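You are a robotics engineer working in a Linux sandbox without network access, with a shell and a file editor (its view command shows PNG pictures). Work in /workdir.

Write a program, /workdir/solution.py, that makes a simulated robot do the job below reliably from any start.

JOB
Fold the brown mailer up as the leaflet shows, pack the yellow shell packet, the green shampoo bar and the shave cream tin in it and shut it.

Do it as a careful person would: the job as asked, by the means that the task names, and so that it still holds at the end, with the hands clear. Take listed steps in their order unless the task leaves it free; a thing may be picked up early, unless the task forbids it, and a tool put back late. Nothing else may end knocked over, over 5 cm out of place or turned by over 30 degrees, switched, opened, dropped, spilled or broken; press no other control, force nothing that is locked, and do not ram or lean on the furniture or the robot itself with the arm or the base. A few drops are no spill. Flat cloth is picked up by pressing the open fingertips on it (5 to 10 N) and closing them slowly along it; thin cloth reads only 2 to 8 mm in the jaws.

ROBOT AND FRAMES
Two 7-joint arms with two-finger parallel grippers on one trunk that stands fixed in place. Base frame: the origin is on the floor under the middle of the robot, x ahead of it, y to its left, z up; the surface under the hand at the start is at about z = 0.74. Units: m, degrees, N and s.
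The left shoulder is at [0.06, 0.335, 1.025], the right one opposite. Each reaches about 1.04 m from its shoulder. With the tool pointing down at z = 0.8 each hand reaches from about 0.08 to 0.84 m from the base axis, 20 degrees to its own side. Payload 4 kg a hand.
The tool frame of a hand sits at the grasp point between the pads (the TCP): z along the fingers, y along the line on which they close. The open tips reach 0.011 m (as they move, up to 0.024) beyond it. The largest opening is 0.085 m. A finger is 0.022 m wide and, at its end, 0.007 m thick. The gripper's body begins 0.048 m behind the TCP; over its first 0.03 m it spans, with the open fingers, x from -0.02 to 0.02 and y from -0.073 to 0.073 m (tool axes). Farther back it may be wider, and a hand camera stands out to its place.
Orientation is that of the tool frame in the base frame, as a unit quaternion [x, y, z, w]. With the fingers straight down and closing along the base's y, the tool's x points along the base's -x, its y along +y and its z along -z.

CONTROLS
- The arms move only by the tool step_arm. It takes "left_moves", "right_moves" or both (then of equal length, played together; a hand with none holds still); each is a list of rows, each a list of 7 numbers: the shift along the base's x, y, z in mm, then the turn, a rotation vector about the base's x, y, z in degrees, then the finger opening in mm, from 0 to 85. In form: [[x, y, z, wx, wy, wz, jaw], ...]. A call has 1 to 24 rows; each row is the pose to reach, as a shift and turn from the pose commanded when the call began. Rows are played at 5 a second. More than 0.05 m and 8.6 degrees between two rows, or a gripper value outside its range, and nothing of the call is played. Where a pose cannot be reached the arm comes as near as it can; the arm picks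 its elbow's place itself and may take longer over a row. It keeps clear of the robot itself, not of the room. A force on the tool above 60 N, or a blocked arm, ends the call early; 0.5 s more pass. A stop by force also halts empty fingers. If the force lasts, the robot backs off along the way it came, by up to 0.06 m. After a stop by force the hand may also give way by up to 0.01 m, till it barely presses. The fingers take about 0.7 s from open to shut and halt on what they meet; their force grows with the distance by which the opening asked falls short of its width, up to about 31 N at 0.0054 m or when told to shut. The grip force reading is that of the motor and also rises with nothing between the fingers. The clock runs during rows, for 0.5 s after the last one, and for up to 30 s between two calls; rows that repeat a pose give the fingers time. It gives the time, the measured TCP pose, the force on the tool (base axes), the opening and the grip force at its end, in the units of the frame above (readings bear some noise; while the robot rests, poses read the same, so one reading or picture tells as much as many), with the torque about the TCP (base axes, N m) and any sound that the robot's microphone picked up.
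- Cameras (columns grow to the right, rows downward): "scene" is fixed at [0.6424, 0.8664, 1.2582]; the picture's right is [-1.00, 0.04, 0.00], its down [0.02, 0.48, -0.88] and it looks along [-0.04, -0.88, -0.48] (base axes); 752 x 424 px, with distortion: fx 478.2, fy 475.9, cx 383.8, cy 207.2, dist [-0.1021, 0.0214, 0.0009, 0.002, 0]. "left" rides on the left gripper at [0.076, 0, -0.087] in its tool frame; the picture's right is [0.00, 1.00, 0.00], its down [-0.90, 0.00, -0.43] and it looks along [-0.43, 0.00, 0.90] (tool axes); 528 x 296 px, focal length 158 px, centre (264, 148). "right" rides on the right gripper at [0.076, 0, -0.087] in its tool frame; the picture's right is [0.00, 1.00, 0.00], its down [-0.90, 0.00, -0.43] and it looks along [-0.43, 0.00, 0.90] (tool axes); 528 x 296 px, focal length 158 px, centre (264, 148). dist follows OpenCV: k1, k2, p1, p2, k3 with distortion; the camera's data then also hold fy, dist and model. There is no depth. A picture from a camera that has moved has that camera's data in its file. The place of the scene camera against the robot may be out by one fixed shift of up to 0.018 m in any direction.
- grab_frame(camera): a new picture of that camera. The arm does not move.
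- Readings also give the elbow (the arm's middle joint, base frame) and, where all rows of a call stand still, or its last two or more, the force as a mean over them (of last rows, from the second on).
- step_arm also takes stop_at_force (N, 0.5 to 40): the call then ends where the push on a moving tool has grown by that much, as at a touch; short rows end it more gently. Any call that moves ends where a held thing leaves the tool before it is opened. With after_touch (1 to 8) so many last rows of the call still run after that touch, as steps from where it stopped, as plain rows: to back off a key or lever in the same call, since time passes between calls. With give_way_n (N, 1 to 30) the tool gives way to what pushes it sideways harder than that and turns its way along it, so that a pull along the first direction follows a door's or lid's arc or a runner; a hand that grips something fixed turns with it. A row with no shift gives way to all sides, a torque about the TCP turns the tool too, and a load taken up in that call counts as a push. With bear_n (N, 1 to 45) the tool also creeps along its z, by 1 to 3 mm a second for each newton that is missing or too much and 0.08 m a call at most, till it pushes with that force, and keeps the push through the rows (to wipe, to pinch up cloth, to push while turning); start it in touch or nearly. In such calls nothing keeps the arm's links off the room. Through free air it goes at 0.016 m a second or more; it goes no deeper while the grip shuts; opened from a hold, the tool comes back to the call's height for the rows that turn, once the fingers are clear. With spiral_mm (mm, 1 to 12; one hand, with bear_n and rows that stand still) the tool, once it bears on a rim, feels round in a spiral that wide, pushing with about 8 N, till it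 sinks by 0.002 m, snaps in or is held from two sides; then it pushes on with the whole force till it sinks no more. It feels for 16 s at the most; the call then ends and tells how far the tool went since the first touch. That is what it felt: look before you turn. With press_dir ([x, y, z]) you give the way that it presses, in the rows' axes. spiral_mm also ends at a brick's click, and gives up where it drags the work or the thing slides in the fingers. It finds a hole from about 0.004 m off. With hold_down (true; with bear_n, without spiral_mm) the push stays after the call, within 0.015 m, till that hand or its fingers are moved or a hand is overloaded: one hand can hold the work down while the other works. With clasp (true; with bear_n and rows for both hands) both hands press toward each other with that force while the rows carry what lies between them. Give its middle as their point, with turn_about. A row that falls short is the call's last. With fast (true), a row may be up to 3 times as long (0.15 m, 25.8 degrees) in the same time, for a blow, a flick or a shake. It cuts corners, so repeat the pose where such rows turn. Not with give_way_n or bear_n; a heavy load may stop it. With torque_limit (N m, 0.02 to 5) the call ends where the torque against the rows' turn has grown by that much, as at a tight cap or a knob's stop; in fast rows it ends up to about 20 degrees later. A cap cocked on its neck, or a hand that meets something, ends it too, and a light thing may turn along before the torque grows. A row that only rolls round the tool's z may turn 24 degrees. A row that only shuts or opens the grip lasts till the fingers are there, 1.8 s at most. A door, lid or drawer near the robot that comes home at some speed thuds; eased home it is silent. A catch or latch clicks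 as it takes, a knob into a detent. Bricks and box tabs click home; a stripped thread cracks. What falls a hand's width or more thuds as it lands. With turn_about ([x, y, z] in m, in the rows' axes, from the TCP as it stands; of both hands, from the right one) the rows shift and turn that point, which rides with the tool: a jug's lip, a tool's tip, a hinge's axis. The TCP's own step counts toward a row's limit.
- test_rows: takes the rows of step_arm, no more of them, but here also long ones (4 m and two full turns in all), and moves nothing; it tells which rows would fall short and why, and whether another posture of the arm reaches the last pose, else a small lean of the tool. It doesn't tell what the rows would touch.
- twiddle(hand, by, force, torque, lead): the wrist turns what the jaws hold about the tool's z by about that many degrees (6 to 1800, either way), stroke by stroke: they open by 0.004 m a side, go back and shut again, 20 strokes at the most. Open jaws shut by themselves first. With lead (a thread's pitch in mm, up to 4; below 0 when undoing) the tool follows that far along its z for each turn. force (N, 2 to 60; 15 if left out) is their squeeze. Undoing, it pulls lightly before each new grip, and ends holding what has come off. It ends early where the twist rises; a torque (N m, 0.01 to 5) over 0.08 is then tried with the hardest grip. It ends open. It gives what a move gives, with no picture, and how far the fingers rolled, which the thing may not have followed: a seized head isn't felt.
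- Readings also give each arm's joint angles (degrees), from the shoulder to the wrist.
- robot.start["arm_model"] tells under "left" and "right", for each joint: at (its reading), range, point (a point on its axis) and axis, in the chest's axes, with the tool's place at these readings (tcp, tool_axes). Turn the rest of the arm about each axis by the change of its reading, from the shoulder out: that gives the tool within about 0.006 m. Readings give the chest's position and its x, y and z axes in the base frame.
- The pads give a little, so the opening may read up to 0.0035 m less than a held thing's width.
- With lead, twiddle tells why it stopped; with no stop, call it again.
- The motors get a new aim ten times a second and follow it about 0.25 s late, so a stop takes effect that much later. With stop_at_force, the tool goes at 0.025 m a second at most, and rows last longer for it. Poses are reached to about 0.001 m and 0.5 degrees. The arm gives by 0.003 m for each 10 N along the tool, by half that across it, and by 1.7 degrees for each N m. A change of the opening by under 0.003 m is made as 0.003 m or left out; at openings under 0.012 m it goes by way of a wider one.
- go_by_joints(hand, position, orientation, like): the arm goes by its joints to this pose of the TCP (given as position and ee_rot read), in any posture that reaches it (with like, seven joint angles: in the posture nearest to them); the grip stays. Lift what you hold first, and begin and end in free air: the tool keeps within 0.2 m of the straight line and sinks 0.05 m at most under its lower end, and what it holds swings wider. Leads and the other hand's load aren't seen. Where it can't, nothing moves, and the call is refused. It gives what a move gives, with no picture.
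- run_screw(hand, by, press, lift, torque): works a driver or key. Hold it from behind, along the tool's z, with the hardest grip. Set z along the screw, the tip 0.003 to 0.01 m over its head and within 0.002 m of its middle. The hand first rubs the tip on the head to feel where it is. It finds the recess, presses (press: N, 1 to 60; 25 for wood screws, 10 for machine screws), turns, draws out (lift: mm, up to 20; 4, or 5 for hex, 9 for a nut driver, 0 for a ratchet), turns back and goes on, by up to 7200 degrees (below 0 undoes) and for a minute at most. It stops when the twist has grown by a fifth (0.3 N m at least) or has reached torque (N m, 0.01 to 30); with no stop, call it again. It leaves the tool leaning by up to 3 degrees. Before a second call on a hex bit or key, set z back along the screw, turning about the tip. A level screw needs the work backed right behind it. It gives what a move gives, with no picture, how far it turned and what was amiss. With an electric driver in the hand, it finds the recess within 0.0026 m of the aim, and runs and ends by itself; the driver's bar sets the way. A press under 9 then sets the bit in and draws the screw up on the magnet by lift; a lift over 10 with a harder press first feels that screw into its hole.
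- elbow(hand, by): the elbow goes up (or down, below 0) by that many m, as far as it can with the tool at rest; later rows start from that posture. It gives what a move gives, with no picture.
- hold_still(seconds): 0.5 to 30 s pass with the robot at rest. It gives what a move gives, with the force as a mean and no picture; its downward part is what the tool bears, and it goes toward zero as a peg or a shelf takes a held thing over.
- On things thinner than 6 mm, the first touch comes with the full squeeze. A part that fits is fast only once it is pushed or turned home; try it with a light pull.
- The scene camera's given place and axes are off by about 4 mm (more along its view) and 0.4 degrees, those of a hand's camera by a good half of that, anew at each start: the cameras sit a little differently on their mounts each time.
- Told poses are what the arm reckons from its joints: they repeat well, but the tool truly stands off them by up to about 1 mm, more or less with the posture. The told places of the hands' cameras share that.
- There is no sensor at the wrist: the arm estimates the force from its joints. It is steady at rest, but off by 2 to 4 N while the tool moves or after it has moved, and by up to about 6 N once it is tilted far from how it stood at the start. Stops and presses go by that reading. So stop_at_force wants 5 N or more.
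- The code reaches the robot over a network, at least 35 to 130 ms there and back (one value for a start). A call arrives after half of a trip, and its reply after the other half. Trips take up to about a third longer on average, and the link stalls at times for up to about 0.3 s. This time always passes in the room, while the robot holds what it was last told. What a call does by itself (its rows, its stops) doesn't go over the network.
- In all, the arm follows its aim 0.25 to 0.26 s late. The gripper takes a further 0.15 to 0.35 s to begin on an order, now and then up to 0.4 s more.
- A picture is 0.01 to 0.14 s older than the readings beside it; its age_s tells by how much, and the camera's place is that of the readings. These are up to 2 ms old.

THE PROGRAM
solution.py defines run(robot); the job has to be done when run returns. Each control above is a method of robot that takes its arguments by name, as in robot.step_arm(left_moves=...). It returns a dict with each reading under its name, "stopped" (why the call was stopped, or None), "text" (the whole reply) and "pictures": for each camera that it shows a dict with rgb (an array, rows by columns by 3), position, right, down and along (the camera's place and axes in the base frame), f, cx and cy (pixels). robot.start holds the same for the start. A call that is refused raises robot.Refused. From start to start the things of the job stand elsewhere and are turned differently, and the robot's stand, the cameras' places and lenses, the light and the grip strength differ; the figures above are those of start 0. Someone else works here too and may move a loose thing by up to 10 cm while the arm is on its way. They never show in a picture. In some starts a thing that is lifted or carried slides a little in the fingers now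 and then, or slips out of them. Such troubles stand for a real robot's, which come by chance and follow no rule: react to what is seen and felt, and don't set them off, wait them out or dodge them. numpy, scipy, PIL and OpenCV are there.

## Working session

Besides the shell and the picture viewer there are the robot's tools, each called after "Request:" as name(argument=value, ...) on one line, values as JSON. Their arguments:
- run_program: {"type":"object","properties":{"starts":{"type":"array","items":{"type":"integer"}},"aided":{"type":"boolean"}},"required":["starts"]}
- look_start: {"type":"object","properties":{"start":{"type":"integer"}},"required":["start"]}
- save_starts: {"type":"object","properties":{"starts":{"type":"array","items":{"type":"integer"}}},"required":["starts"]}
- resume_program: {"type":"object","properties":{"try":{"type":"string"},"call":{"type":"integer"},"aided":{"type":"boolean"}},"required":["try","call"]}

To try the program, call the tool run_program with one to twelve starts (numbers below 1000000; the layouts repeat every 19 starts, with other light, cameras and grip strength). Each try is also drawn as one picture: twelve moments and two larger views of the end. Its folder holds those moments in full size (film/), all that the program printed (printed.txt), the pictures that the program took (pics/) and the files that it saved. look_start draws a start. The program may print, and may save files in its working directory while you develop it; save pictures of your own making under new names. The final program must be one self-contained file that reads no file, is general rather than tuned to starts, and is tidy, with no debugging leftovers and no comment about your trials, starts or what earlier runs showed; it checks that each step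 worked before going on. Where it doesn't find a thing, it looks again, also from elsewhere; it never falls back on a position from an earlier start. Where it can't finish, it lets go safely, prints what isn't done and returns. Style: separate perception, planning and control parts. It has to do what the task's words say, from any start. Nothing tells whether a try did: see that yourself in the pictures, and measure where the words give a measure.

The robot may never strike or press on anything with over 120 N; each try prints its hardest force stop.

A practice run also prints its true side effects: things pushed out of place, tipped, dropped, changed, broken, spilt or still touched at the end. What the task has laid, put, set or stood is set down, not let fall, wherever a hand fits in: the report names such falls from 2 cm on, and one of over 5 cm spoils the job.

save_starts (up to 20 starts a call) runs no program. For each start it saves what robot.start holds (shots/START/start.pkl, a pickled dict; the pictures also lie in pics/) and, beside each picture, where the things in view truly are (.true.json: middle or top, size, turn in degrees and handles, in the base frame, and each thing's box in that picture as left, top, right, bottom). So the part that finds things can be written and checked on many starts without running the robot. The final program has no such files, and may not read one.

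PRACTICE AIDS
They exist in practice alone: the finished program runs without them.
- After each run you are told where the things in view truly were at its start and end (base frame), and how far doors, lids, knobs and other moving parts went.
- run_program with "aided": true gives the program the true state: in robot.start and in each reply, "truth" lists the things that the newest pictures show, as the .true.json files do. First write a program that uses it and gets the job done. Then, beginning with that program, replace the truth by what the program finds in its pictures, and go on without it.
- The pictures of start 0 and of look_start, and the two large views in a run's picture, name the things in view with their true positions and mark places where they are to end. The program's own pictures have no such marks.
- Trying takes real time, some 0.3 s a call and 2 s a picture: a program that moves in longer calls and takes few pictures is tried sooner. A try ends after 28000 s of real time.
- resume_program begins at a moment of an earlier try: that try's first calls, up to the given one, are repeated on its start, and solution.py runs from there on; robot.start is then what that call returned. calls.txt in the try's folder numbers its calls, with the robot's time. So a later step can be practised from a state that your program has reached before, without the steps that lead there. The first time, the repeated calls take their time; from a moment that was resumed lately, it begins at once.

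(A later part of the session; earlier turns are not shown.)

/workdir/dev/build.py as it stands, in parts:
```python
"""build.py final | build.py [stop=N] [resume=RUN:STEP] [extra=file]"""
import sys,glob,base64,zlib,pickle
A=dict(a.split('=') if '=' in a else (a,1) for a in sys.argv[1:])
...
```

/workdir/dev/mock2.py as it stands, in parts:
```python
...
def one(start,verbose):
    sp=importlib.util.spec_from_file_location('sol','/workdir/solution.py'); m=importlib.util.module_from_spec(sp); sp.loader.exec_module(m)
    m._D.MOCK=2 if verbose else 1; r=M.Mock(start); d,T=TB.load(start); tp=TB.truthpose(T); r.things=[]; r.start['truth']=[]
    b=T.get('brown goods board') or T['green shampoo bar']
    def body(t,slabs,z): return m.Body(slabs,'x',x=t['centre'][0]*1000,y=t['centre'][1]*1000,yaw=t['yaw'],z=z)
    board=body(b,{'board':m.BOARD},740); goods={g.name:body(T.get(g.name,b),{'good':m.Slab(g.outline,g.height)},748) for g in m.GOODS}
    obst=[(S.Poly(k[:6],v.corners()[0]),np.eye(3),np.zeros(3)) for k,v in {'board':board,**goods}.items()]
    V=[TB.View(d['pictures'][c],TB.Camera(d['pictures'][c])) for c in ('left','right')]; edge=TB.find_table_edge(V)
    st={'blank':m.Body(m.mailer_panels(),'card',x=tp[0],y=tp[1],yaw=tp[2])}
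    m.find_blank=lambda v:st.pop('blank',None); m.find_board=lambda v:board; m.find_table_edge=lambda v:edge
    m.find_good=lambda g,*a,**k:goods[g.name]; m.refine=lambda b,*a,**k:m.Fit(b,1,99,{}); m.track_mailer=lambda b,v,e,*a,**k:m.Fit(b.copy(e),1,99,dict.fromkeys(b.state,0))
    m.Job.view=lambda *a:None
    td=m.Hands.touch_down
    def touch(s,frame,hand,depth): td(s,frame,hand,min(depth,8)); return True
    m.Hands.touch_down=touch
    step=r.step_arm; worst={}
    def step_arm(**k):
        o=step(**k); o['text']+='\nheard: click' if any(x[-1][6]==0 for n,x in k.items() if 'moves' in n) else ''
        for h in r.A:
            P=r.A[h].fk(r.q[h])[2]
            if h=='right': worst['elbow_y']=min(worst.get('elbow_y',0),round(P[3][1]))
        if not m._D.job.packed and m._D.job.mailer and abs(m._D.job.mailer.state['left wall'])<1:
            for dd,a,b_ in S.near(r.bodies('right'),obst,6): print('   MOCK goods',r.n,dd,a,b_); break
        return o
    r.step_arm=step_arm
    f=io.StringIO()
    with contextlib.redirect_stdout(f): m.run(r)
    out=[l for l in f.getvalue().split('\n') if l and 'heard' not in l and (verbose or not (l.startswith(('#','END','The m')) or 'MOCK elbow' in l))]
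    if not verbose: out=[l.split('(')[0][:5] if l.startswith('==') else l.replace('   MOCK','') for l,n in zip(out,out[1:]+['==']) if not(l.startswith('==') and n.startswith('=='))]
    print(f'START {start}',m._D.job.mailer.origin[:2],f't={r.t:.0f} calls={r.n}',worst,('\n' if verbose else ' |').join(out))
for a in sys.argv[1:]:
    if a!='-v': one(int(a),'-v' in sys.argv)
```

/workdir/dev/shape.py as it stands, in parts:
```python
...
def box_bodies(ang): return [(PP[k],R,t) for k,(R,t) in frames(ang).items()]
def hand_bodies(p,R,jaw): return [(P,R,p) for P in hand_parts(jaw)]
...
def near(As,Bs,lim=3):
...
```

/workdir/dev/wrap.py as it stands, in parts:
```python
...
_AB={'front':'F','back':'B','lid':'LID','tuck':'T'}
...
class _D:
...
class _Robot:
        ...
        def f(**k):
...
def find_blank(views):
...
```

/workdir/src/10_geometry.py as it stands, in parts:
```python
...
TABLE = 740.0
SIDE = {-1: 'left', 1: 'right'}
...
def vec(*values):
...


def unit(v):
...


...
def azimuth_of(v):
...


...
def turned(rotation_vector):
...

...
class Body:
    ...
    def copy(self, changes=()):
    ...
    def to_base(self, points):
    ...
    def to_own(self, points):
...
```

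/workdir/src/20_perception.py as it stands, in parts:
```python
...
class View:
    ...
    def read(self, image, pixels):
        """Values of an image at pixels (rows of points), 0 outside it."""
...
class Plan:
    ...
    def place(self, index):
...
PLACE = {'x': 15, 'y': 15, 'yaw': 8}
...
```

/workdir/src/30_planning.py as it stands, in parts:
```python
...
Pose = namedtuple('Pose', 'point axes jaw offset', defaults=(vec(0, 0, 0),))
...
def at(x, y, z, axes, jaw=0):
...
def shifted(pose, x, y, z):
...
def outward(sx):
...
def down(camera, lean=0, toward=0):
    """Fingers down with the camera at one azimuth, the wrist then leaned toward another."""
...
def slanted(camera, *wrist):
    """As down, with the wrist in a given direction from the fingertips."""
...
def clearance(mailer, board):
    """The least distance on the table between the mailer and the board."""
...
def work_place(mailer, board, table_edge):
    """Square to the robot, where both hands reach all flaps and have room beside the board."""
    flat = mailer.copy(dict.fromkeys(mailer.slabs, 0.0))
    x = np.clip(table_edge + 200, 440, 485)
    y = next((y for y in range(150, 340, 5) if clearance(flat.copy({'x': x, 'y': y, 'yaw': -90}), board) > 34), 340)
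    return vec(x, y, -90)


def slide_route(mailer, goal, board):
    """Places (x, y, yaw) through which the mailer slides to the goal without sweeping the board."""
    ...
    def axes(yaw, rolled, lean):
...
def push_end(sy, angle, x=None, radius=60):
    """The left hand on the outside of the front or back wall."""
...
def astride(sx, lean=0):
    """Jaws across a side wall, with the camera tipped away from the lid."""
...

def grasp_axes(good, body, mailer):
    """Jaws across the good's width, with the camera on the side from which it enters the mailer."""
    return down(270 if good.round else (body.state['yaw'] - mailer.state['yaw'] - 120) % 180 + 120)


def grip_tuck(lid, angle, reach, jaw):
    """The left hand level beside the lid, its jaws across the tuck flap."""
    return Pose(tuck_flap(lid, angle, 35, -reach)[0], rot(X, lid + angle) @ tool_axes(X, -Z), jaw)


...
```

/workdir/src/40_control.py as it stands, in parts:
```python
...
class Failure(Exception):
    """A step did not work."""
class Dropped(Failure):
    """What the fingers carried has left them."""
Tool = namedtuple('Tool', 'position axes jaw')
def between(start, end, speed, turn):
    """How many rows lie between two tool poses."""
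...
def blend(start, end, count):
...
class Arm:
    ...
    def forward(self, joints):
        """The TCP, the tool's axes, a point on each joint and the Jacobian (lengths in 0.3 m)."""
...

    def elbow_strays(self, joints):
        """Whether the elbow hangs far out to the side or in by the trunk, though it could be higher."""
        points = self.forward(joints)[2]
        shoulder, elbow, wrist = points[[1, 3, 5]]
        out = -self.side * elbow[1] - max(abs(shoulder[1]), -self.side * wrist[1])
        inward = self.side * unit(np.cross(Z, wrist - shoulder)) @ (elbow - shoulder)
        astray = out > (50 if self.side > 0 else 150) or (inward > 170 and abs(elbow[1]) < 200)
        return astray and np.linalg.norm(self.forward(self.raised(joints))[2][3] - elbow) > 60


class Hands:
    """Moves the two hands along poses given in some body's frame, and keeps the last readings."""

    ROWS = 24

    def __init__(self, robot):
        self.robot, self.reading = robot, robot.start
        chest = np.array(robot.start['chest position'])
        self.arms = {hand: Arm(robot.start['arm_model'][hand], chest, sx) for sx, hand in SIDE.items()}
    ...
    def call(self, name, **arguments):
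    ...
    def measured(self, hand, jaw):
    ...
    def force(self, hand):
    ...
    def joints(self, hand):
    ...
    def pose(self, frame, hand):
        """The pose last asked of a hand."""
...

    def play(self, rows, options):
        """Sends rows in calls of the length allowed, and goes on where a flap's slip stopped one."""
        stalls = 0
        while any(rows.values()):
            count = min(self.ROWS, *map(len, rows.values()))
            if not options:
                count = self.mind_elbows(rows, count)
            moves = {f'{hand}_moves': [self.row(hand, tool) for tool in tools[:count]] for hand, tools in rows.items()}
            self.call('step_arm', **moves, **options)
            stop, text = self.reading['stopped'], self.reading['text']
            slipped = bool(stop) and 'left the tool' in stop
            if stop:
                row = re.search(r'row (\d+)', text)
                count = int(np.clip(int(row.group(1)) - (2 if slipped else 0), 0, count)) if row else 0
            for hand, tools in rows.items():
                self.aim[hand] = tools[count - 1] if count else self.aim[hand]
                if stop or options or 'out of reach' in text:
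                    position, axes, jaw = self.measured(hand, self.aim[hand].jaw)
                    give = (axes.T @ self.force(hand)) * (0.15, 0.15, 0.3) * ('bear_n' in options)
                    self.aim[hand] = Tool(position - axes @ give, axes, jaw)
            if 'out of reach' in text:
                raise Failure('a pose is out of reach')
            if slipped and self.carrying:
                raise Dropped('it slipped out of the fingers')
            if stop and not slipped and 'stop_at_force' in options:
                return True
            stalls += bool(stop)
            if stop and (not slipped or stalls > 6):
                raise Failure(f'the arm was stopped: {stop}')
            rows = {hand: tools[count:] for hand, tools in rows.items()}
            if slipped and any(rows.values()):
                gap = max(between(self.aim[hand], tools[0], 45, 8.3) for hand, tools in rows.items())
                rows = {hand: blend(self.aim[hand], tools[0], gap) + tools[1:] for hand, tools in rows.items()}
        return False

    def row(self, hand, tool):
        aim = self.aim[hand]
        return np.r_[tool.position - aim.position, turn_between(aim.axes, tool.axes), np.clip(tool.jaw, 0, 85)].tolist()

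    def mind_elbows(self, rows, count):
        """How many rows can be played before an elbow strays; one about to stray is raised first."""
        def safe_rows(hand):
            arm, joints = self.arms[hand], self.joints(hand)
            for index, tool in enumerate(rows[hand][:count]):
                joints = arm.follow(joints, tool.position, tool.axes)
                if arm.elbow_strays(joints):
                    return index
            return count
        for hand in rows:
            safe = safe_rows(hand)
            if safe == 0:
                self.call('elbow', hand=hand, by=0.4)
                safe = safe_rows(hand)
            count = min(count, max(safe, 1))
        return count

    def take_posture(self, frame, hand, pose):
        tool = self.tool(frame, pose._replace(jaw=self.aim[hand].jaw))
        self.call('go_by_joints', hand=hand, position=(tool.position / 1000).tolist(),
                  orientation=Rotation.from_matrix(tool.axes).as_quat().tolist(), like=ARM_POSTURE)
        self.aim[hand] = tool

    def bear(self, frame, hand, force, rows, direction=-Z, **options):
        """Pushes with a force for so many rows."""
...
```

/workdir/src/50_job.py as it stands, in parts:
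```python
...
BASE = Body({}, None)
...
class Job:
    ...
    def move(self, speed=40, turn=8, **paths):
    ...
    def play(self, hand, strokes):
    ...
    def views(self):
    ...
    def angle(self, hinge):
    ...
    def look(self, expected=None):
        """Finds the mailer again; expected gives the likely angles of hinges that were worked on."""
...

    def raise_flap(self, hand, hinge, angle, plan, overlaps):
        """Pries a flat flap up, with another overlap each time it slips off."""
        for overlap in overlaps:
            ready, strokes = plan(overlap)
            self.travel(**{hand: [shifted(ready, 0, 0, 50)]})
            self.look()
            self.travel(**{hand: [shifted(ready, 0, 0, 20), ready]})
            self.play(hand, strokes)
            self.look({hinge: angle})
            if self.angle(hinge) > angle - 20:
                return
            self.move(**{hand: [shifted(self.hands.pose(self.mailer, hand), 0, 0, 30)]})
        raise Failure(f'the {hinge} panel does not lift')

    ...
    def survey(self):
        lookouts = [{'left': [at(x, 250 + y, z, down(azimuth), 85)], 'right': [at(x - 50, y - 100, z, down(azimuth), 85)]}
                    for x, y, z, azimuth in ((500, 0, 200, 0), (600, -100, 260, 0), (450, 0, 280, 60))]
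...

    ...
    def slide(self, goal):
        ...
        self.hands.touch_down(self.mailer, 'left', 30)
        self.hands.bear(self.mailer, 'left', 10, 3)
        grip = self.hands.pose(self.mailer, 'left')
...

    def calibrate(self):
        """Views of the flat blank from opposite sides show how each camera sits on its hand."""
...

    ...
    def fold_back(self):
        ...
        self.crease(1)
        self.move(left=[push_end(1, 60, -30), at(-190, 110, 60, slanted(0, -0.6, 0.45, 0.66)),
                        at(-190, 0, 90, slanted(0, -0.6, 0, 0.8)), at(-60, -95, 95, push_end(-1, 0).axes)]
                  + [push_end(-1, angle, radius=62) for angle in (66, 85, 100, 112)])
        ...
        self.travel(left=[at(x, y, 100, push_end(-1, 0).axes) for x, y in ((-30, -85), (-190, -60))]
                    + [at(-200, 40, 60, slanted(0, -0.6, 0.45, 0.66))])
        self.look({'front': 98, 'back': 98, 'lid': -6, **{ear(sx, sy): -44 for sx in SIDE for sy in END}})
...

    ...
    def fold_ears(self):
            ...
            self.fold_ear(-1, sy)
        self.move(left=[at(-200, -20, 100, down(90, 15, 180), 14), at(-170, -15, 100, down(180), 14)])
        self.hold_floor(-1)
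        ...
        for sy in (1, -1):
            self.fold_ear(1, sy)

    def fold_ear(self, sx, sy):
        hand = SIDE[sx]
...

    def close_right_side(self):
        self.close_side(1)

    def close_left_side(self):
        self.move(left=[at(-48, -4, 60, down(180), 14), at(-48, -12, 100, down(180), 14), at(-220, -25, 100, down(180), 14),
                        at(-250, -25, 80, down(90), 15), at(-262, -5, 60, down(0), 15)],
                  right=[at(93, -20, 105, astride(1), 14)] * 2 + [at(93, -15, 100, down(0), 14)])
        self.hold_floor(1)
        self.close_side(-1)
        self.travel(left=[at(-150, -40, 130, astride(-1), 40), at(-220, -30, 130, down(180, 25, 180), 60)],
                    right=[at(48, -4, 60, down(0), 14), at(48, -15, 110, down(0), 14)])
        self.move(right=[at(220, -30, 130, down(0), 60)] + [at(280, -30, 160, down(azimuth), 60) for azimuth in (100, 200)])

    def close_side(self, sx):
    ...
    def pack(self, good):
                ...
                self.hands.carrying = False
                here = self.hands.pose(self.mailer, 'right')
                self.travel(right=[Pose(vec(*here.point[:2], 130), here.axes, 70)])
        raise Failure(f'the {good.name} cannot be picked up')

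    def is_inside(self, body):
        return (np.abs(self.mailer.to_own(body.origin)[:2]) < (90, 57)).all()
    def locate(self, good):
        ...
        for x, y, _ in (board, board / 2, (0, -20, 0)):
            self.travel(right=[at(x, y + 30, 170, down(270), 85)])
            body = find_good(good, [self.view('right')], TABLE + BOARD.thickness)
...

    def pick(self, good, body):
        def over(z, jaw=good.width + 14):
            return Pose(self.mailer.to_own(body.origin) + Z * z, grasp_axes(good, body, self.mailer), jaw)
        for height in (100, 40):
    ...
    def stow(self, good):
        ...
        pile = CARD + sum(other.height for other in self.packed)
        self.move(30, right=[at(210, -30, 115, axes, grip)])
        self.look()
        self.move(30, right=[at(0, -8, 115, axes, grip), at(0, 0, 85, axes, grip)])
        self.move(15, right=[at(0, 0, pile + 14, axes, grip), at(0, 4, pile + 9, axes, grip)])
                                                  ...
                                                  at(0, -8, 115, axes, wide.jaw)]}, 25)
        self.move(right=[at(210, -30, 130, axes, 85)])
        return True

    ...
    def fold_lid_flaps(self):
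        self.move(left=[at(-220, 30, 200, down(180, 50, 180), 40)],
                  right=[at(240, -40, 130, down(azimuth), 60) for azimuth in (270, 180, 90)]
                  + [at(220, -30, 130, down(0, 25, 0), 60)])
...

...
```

```bash
cd /workdir; python3 - <<'E'
p='src/40_control.py'; s=open(p).read()
a=s.index("    def elbow_strays(self"); b=s.index("class Hands:")
s=s[:a]+'''    def strain(self, joints):
        """Grows as a joint nears its limit, or the elbow sinks, swings out or comes in by the trunk."""
        shoulder, elbow, wrist = self.forward(joints)[2][[1, 3, 5]]
        out = -self.side * elbow[1] - max(abs(shoulder[1]), -self.side * wrist[1])
        inward = self.side * unit(np.cross(Z, wrist - shoulder)) @ (elbow - shoulder)
        margin = np.minimum(joints - self.range[:, 0], self.range[:, 1] - joints)
        excess = [(out - (35 if self.side > 0 else 135)) / 50, min(inward - 155, 215 - abs(elbow[1])) / 50,
                  (TABLE + 220 - elbow[2]) / 50, *(1 - margin / 15)]
        return np.maximum(excess, 0).sum()

    def wants_raising(self, joints):
        strain = self.strain(joints)
        if strain < 0.3:
            return False
        raised = self.raised(joints)
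        travel = np.linalg.norm(self.forward(raised)[2][3] - self.forward(joints)[2][3])
        return travel > 40 and self.strain(raised) < strain - 0.3


'''+s[b:]
s=s.replace("arm.elbow_strays(joints)","arm.wants_raising(joints)").replace('"""How many rows can be played before an elbow strays; one about to stray is raised first."""','"""How many rows can be played before an elbow has to go up; one that has to now is raised."""')
open(p,'w').write(s)
p='src/30_planning.py'; s=open(p).read()
a=s.index("def grasp_axes"); b=s.index("def grip_tuck")
s=s[:a]+'''def grasp_azimuth(good, body, mailer):
    """The camera's azimuth with the jaws across a good's width, well inside the wrist's range."""
    return 180 if good.round else (body.state['yaw'] - mailer.state['yaw'] - 30) % 180 + 30


'''+s[b:]
open(p,'w').write(s)
p='src/50_job.py'; s=open(p).read()
s=s.replace("at(x - 50, y - 100, z,","at(x - 30, y - 170, z,")
s=s.replace("""[push_end(1, 60, -30), at(-190, 110, 60, slanted(0, -0.6, 0.45, 0.66)),
                        at(-190, 0, 90, slanted(0, -0.6, 0, 0.8)),""","""[push_end(1, 60, -30), at(-30, 120, 55, push_end(1, 0).axes), at(-200, 120, 60, push_end(1, 0).axes),
                        at(-205, 0, 90, slanted(0, -0.5, 0, 0.85)),""")
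s=s.replace("[at(-200, 40, 60, slanted(0, -0.6, 0.45, 0.66))]","[at(-210, 30, 65, slanted(0, -0.7, 0.15, 0.7))]")
s=s.replace("""    def close_right_side(self):
        self.close_side(1)
""","""    def close_right_side(self):
        self.close_side(1)
        spare = min(self.angle('y') - 160, clearance(self.mailer, self.board) - 40)
        if spare > 20:
            self.move(right=[at(250, -30, 130, astride(1), 14)])
            self.drag('left', [self.mailer.copy({'y': self.angle('y') - spare})])
            self.move(left=[shifted(self.hands.pose(self.mailer, 'left'), 0, 0, 15)])
            self.look()
""")
a=s.index("        self.hands.bear(self.mailer, 'left', 10, 3)"); b=s.index("    def calibrate")
s=s[:a]+'''        self.drag('left', [self.mailer.copy(zip(PLACE, place)) for place in slide_route(self.mailer, goal, self.board)])
        self.travel(left=[shifted(grip, 0, 0, 5), shifted(grip, 0, 0, 150)])
        self.mailer = find_blank(self.views()) or self.mailer

    def drag(self, hand, places):
        self.hands.bear(self.mailer, hand, 10, 3)
        grip = self.hands.pose(self.mailer, hand)
        poses = [Pose(BASE.to_own(place.to_base(grip.point)), place.axes @ grip.axes, grip.jaw) for place in places]
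        self.hands.move(BASE, {hand: poses}, 10, 4, bear_n=10, press_dir=[0, 0, -1])
        self.mailer = places[-1]

'''+s[b:]
s=s.replace("""        self.move(left=[at(-48, -4, 60, down(180), 14), at(-48, -12, 100, down(180), 14), at(-220, -25, 100, down(180), 14),
                        at(-250, -25, 80, down(90), 15), at(-262, -5, 60, down(0), 15)],
                  right=[at(93, -20, 105, astride(1), 14)] * 2 + [at(93, -15, 100, down(0), 14)])""","""        self.move(left=[at(-48, -4, 60, down(180), 14), at(-48, -12, 100, down(180), 14), at(-220, -25, 100, down(180), 14),
                        at(-250, -25, 80, down(90), 15), at(-262, -5, 60, down(0), 15)],
                  right=[at(130, -25, 110, astride(1), 14)] * 2 + [at(130, -20, 105, down(0), 14)])""")
s=s.replace("for azimuth in (100, 200)])","for azimuth in (90, 180)])")
s=s.replace("self.travel(right=[at(x, y + 30, 170, down(270), 85)])","self.travel(right=[at(x + 30, y, 170, down(180), 85)])")
s=s.replace("grasp_axes(good, body, self.mailer), jaw)","down(grasp_azimuth(good, body, self.mailer)), jaw)")
s=s.replace("""        self.move(30, right=[at(210, -30, 115, axes, grip)])
""","""        here = self.hands.pose(self.mailer, 'right')
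        halfway = (azimuth_of(here.axes[:, 0]) % 360 + 225) / 2
        self.move(30, right=[at(*(here.point + vec(210, -30, 115)) / 2, down(halfway), grip),
                             at(210, -30, 115, down(225), grip)])
""").replace("self.move(30, right=[at(0, -8, 115, axes, grip), at(0, 0, 85, axes, grip)])","self.move(30, right=[at(80, -20, 115, axes, grip), at(0, -8, 115, axes, grip), at(0, 0, 85, axes, grip)])")
s=s.replace("self.move(right=[at(210, -30, 130, axes, 85)])","self.move(right=[at(80, -20, 120, axes, 85), at(210, -30, 130, down(200), 85)])")
s=s.replace("for azimuth in (270, 180, 90)]","for azimuth in (180, 90)]")
open(p,'w').write(s)
p='dev/mock2.py'; s=open(p).read()
s=s.replace("        return o\n","""        if '-c' in sys.argv and m._D.job.mailer:
            b=m._D.job.mailer; B=[(P,b.axes@R,b.origin+b.axes@p) for P,R,p in S.box_bodies({m._AB[n]:b.state[n] for n in m._AB})]; hit={}
            for h,rows in trail.items():
                for i,x in enumerate(rows):
                    for dd,a,b_ in S.near(S.hand_bodies(*x),B,3):
                        if dd<hit.get(h[0]+a+'/'+b_,(9,))[0]: hit[h[0]+a+'/'+b_]=(dd,i)
            if hit: print('   HIT',r.n,*[f'{k}={v[0]}@{v[1]}' for k,v in sorted(hit.items(),key=lambda x:x[1])[:4]])
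        return o
""").replace("        o=step(**k);","""        trail={h:[(r.cmd[h][0]+x[:3],m.turned(x[3:6])@r.cmd[h][1],x[6]) for x in np.array(k[h+'_moves'])] for h in r.A if h+'_moves' in k}
        o=step(**k);""").replace("if a!='-v':","if a[0]!='-':").replace("l.replace('   MOCK','')","re.sub(' +',' ',l.replace('   MOCK',''))").replace("import sys,","import re,sys,").replace("worst,('","worst,'elbows',f.getvalue().count('MOCK elbow'),('")
open(p,'w').write(s)
E
python3 dev/build.py; (python3 dev/mock2.py 10 7 9 5 2>&1 | cut -c1-900 > /tmp/m1 &  python3 dev/mock2.py 3 4 18 16 2>&1 | cut -c1-900 >/tmp/m2; wait); cat /tmp/m1 /tmp/m2 | sed -E "s/ \| [0-9]+ \([0-9.]+, '(backbox|coup.)', '(backbox|coup.)', [0-9]+\)//g"
```

```text
START 10 [465.  211.2] t=680 calls=395 {'elbow_y': -547} elbows 88 == 3  | 42 left reach row 6 2mm 0deg q=[ -26. 97. -173. 4. 112. 111. 104.] |== 5  |== 6  |== 7  | 142 right reach row 1 25mm 5deg q=[ -8. 82. -117. 97. -99. -115. 173.] | 144 right reach row 0 40mm 8deg q=[ -11. 82. -117. 98. -98. -115. 173.] | 146 right reach row 0 40mm 8deg q=[ -11. 82. -117. 98. -98. -115. 173.] | 148 right reach row 0 40mm 8deg q=[ -11. 82. -117. 98. -98. -115. 173.] | 150 right reach row 0 25mm 5deg q=[ -12. 83. -116. 94. -97. -115. 173.] | 152 right reach row 0 10mm 2deg q=[ -13. 84. -115. 90. -96. -115. 173.] | 163 right reach row 8 30mm 6deg q=[ -0. 88. -115. 98. -92. -115. 173.] | 165 right reach row 0 42mm 9deg q=[ 2. 88. -115. 102. -93. -115. 173.] | 167 ri
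START 7 [485. 160.] t=473 calls=230 {'elbow_y': -379} elbows 5 == 5  |== 6 
START 9 [485. 160.] t=471 calls=232 {'elbow_y': -383} elbows 6 == 5  |== 6 
START 5 [485. 175.] t=480 calls=230 {'elbow_y': -382} elbows 7 == 5  |== 6 
START 3 [440. 150.] t=525 calls=271 {'elbow_y': -582} elbows 27 == 3  | 58 left reach row 18 2mm 0deg q=[-50. 69. -86. 143. 98. 42. -11.] | 64 left reach row 4 5mm 1deg q=[-50. 70. -86. 143. 97. 43. -10.] | 66 left reach row 0 2mm 0deg q=[-53. 63. -86. 143. 92. 36. -7.] |== 4  | 98 right reach row 5 8mm 1deg q=[ 22. 58. 1. 143. -131. 68. 173.] |== 5  |== 6  |== 7  | 148 right reach row 7 58mm 10deg q=[ -35. 81. -121. 119. -108. -115. 173.] | 149 right reach row 1 6mm 1deg q=[ -36. 85. -120. 114. -107. -115. 173.] | 163 right reach row 6 30mm 6deg q=[ -4. 87. -118. 115. -102. -115. 173.] | 165 right reach row 0 47mm 9deg q=[ -0. 87. -117. 117. -101. -115. 173.] | 167 right reach row 0 65mm 12deg q=[ 4. 86. -117. 119. -100. -115. 173.] | 169 right reac
START 4 [477. 160.] t=510 calls=259 {'elbow_y': -528} elbows 18 == 5  |== 6  | 143 right reach row 4 6mm 1deg q=[ -8. 82. -117. 99. -103. -115. 173.] |== 7  | 153 right reach row 11 21mm 4deg q=[ 1. 88. -116. 106. -97. -115. 173.] | 155 right reach row 0 41mm 8deg q=[ 2. 87. -116. 109. -97. -115. 173.] | 157 right reach row 0 60mm 12deg q=[ 4. 87. -115. 112. -96. -115. 173.] | 159 right reach row 0 80mm 16deg q=[ 6. 86. -115. 116. -96. -115. 173.] | 161 right reach row 0 100mm 20deg q=[ 8. 85. -114. 119. -95. -115. 173.] | 163 right reach row 0 117mm 23deg q=[ 11. 85. -113. 122. -94. -115. 173.] | 165 right reach row 0 135mm 27deg q=[ 15. 84. -111. 124. -92. -115. 173.] | 167 right reach row 0 152mm 30deg q=[ 18. 84. -109. 127. -91. -115. 173.] | 169
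START 18 [485.  162.2] t=484 calls=233 {'elbow_y': -383} elbows 6 == 4  | goods 83 6.0 backbox yellow |== 5  |== 6 
START 16 [485. 150.] t=480 calls=232 {'elbow_y': -386} elbows 7 == 5  |== 6 
```

```bash
cd /workdir; python3 - <<'E'
p='dev/mock2.py'; s=open(p).read()
s=s.replace("        for h in r.A:\n            P=","""        for h in r.A:
            if '-q' in sys.argv and h+'_moves' in k and abs(r.q[h]-lastq[h]).max()>45:
                lastq[h]=r.q[h].copy(); p=m._D.job.hands.pose(m._D.job.mailer or m.BASE,h); print(' q',r.n,h[0],','.join(f'{x:.0f}' for x in r.q[h]))
            P=""").replace("worst={}","worst={}; lastq={h:np.zeros(7) for h in r.A}")
open(p,'w').write(s)
E
python3 dev/mock2.py 4 -q | tr '|' '\n' | grep -v ' l ' | grep -v "backbox'" | head -32 | tr '\n' '|'; echo; python3 dev/mock2.py 12 -q | tr '|' '\n' | grep -v "backbox'" | tr '\n' '|'
```

```text
START 4 [477. 160.] t=510 calls=259 {'elbow_y': -528} elbows 18 == 0  | q 3 r -1,27,-32,95,15,63,-35 |== 1  | q 10 r 39,44,-4,77,4,60,-134 | q 11 r 6,48,-50,89,40,63,24 |== 2  | q 13 r 36,38,-27,95,21,52,-71 | q 24 r 87,52,14,97,46,34,-112 |== 3  | q 45 r 22,33,-9,104,-21,35,-103 |== 4  | q 79 r -7,49,-50,104,33,30,19 | q 81 r -3,48,-26,105,-43,27,115 | q 88 r -5,60,-22,116,-94,40,165 | q 90 r 31,57,-2,133,-140,61,164 |== 5  | q 94 r 54,43,35,96,-31,51,77 | q 99 r 10,47,-3,110,-68,35,150 | q 103 r 27,36,-10,115,-107,14,76 | q 104 r 23,47,-41,100,-113,-34,80 |== 6  | q 116 r 23,45,-35,81,-153,-62,27 | q 142 r -14,52,-81,97,-127,-78,156 | 143 right reach row 4 6mm 1deg q=[ -8. 82. -117. 99. -103. -115. 173.] |== 7  | q 148 r -1,41,-51,124,-128,-41,106 | 153 right reach row 11 21mm 4deg q=[ 1. 88. -116. 106. -97. -115. 173.] | q 153 r 1,88,-116,106,-97,-115,173 | 155 right reach row 0 41mm 8deg q=[ 2.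 87. -116. 109. -97. -115. 173.] | 157 right reach row 0 60mm 12deg q=[ 4. 87. -115. 112. -96. -115. 173.] | 159 right reach row 0 80mm 16deg q=[ 6. 86. -115. 116. -96. -115. 173.] | 161 right reach row 0 100mm 20deg q=[ 8. 85. -114. 119. -95. -115. 173.] |
START 12 [478.2 144.3] t=459 calls=222 {'elbow_y': -377} elbows 6 == 0  | q 3 l -11,27,-31,94,15,63,-24 | q 3 r -1,27,-32,95,15,63,-35 |== 1  | q 4 l 2,31,-4,103,3,46,-96 | q 4 r 35,40,-4,85,3,56,-131 | q 5 l -39,42,-51,101,38,56,63 | q 5 r -1,45,-51,94,40,60,27 |== 2  | q 7 l -0,52,-25,71,13,80,-24 | q 7 r 31,34,-27,103,20,48,-68 | q 18 r 92,50,22,107,45,25,-114 |== 3  | q 24 l -7,65,-42,51,39,75,66 | q 39 l -21,51,-1,87,-61,88,141 | q 41 r 18,31,-6,108,-26,36,-93 | q 51 l 10,61,9,57,-30,88,95 | q 52 l -25,36,-33,132,-72,12,160 | q 58 l -34,56,-12,81,-26,75,129 |== 4  | q 63 l -53,60,-23,131,-60,34,151 | q 67 l 35,32,47,111,-30,50,-61 | q 73 r -8,42,-43,108,22,28,16 | q 75 r -5,43,-25,108,-31,28,104 | q 79 r -4,67,-27,101,-80,35,159 | q 84 r 24,58,0,138,-133,65,168 |== 5  | q 88 r 51,41,38,102,-33,49,85 | q 93 r 7,46,2,112,-68,40,156 | q 97 r 24,33,-6,121,-106,20,79 | q 98 r 64,38,30,109,-53,21,6 |== 6  | q 108 l 4,29,18,112,-14,41,31 | q 108 r 54,40,22,85,-16,58,-118 | q 109 l -14,33,-5,109,4,39,97 | q 124 l -36,34,-22,124,-56,32,74 | q 126 l 28,33,13,130,-52,2,34 | q 133 l 14,40,59,107,-52,80,-22 | q 134 r 18,25,-12,100,6,55,20 |== 7  | q 136 r -6,38,-18,79,12,66,76 |== 10 | q 177 l -30,42,5,84,-42,90,-41 | q 177 r 25,27,11,109,-40,46,-69 | q 187 l -45,73,-36,91,-45,75,71 | q 190 l -47,69,-24,79,-47,96,23 | q 191 l -32,64,-6,66,-49,92,-44 | q 200 l -7,33,2,113,-38,45,-52 | q 208 r 6,54,-12,100,-85,53,-31 |== 11 | q 212 r 38,41,16,58,-21,77,-113 | q 216 r 75,38,28,95,-10,26,-135|
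```

```bash
cd /workdir; python3 - <<'E'
p='src/40_control.py'; s=open(p).read()
a=s.index("    def play(self, rows, options):"); b=s.index("    def row(self")
s=s[:a]+'''    def play(self, rows, options):
        """Sends rows in calls of the length allowed, and goes on where a flap's slip stopped one."""
        stalls = 0
        while any(rows.values()):
            count = min(self.ROWS, *map(len, rows.values()))
            if not options:
                count = self.mind_elbows(rows, count)
            moves = {f'{hand}_moves': [self.row(hand, tool) for tool in tools[:count]] for hand, tools in rows.items()}
            self.call('step_arm', **moves, **options)
            stop, short = self.reading['stopped'], 'out of reach' in self.reading['text']
            slipped = bool(stop) and 'left the tool' in stop
            if stop:
                row = re.search(r'row (\\d+)', self.reading['text'])
                count = int(np.clip(int(row.group(1)) - 2 * slipped, 0, count)) if row else 0
            for hand, tools in rows.items():
                wanted = self.aim[hand] = tools[count - 1] if count else self.aim[hand]
                if stop or short or 'bear_n' in options:
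                    position, axes, jaw = self.measured(hand, wanted.jaw)
                    give = (axes.T @ self.force(hand)) * (0.15, 0.15, 0.3) * ('bear_n' in options)
                    self.aim[hand] = Tool(position - axes @ give, axes, jaw)
                if short and not stop and between(self.aim[hand], wanted, 25, 8) > 1:
                    raise Failure('a pose is out of reach')
            if slipped and self.carrying:
                raise Dropped('it slipped out of the fingers')
            if stop and not slipped and 'stop_at_force' in options:
                return True
            stalls += bool(stop)
            if stop and (not slipped or stalls > 6):
                raise Failure(f'the arm was stopped ({stop})')
            rows = {hand: tools[count:] for hand, tools in rows.items()}
            if any(rows.values()):
                gap = max(between(self.aim[hand], tools[0], 45, 8.3) for hand, tools in rows.items())
                rows = {hand: blend(self.aim[hand], tools[0], gap) + tools[1:] for hand, tools in rows.items()}
        return False

'''+s[b:]
s=s.replace('''    def take_posture(self''','''    def wrist_flipped(self, hand):
        return self.joints(hand)[5] < 0

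    def take_posture(self''')
open(p,'w').write(s)
p='src/30_planning.py'; s=open(p).read()
s=s.replace("np.clip(table_edge + 200, 440, 485)","np.clip(table_edge + 228, 445, 485)")
open(p,'w').write(s)
p='src/50_job.py'; s=open(p).read()
s=s.replace('''    def raise_flap(self''','''    def unwind(self, sx):
        """Rolls a free hand's wrist back, high beside the mailer, if leaning has flipped it over."""
        hand, aside = SIDE[sx], at(280 * sx, -40, 260, down(outward(sx) + 45 * sx))
        if self.hands.wrist_flipped(hand):
            here = self.hands.pose(self.mailer, hand)
            self.travel(**{hand: [here._replace(point=vec(260 * sx, -30, 150)), here._replace(point=aside.point)]})
            self.hands.take_posture(self.mailer, hand, aside)
            self.travel(**{hand: [here._replace(point=vec(260 * sx, -30, 150)), here]
                           if False else [shifted(aside, -40 * sx, 10, -130)._replace(jaw=here.jaw)]})

    def raise_flap(self''').replace('''[here._replace(point=vec(260 * sx, -30, 150)), here]
                           if False else ''','')
s=s.replace('''        self.move(left=[at(-200, -20, 100, down(90, 15, 180), 14)''','''        self.unwind(-1)
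        self.move(left=[at(-200, -20, 100, down(90, 15, 180), 14)''')
s=s.replace('''            self.fold_ear(1, sy)
''','''            self.fold_ear(1, sy)
        self.unwind(1)
''')
s=s.replace('''        self.close_side(1)
''','''        self.close_side(1)
        self.unwind(1)
''').replace('''        self.close_side(-1)
''','''        self.close_side(-1)
        self.unwind(-1)
''')
open(p,'w').write(s)
E
python3 dev/build.py; (python3 dev/mock2.py 10 15 1 2>&1 | cut -c1-700 > /tmp/m1 &  python3 dev/mock2.py 3 4 17 2>&1 | cut -c1-700 >/tmp/m2; wait); cat /tmp/m1 /tmp/m2 | sed -E "s/ \| [0-9]+ \([0-9.]+, '(backbox|coup.)', '(backbox|coup.)', [0-9]+\)//g"; python3 dev/build.py stop=2
```

```text
START 10 [485.  207.3] t=1721 calls=1195 {'elbow_y': -385} elbows 515 == 3  | 42 left reach row 9 25mm 2deg q=[ -25. 92. 106. 4. -173. 115. 102.] | 44 left reach row 0 50mm 2deg q=[ -26. 91. 106. 4. -173. 115. 101.] | 46 left reach row 0 74mm 3deg q=[ -26. 90. 105. 4. -173. 115. 100.] | 48 left reach row 0 101mm 3deg q=[ -26. 90. 105. 4. -173. 115. 100.] | 50 left reach row 0 128mm 4deg q=[ -26. 89. 105. 4. -173. 115. 99.] | 52 left reach row 0 158mm 4deg q=[ -26. 89. 105. 4. -173. 115. 99.] | 54 left reach row 0 134mm 4deg q=[ -26. 89. 105. 4. -173. 115. 99.] | 56 left reach row 0 110mm 3deg q=[ -26. 89. 105. 4. -173. 115. 99.] | 58 left reach row 0 83mm 3deg q=[ -26. 90. 105. 4. -173. 115.
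START 15 [485. 160.] t=483 calls=233 {'elbow_y': -381} elbows 6 == 5  |== 6 
START 1 [485. 150.] t=468 calls=229 {'elbow_y': -374} elbows 6 == 5  |== 6 
START 3 [445. 150.] t=492 calls=238 {'elbow_y': -396} elbows 11 == 3  | 58 left reach row 17 13mm 2deg q=[-51. 76. -89. 143. 96. 49. -8.] | 64 left reach row 4 3mm 1deg q=[-50. 71. -86. 143. 98. 43. -11.] |== 4  | 98 right reach row 5 6mm 1deg q=[ 22. 58. 1. 143. -131. 68. 173.] |== 5  |== 6 
START 4 [485. 160.] t=481 calls=233 {'elbow_y': -381} elbows 7 == 5  |== 6 
START 17 [485.  176.6] t=482 calls=232 {'elbow_y': -376} elbows 6 == 3  | 42 left reach row 7 2mm 0deg q=[ -24. 97. -173. 4. 108. 110. 102.] | 57 left reach row 6 2mm 1deg q=[-22. 79. -7. 16. -5. 115. 108.] |== 5  |== 6 
```

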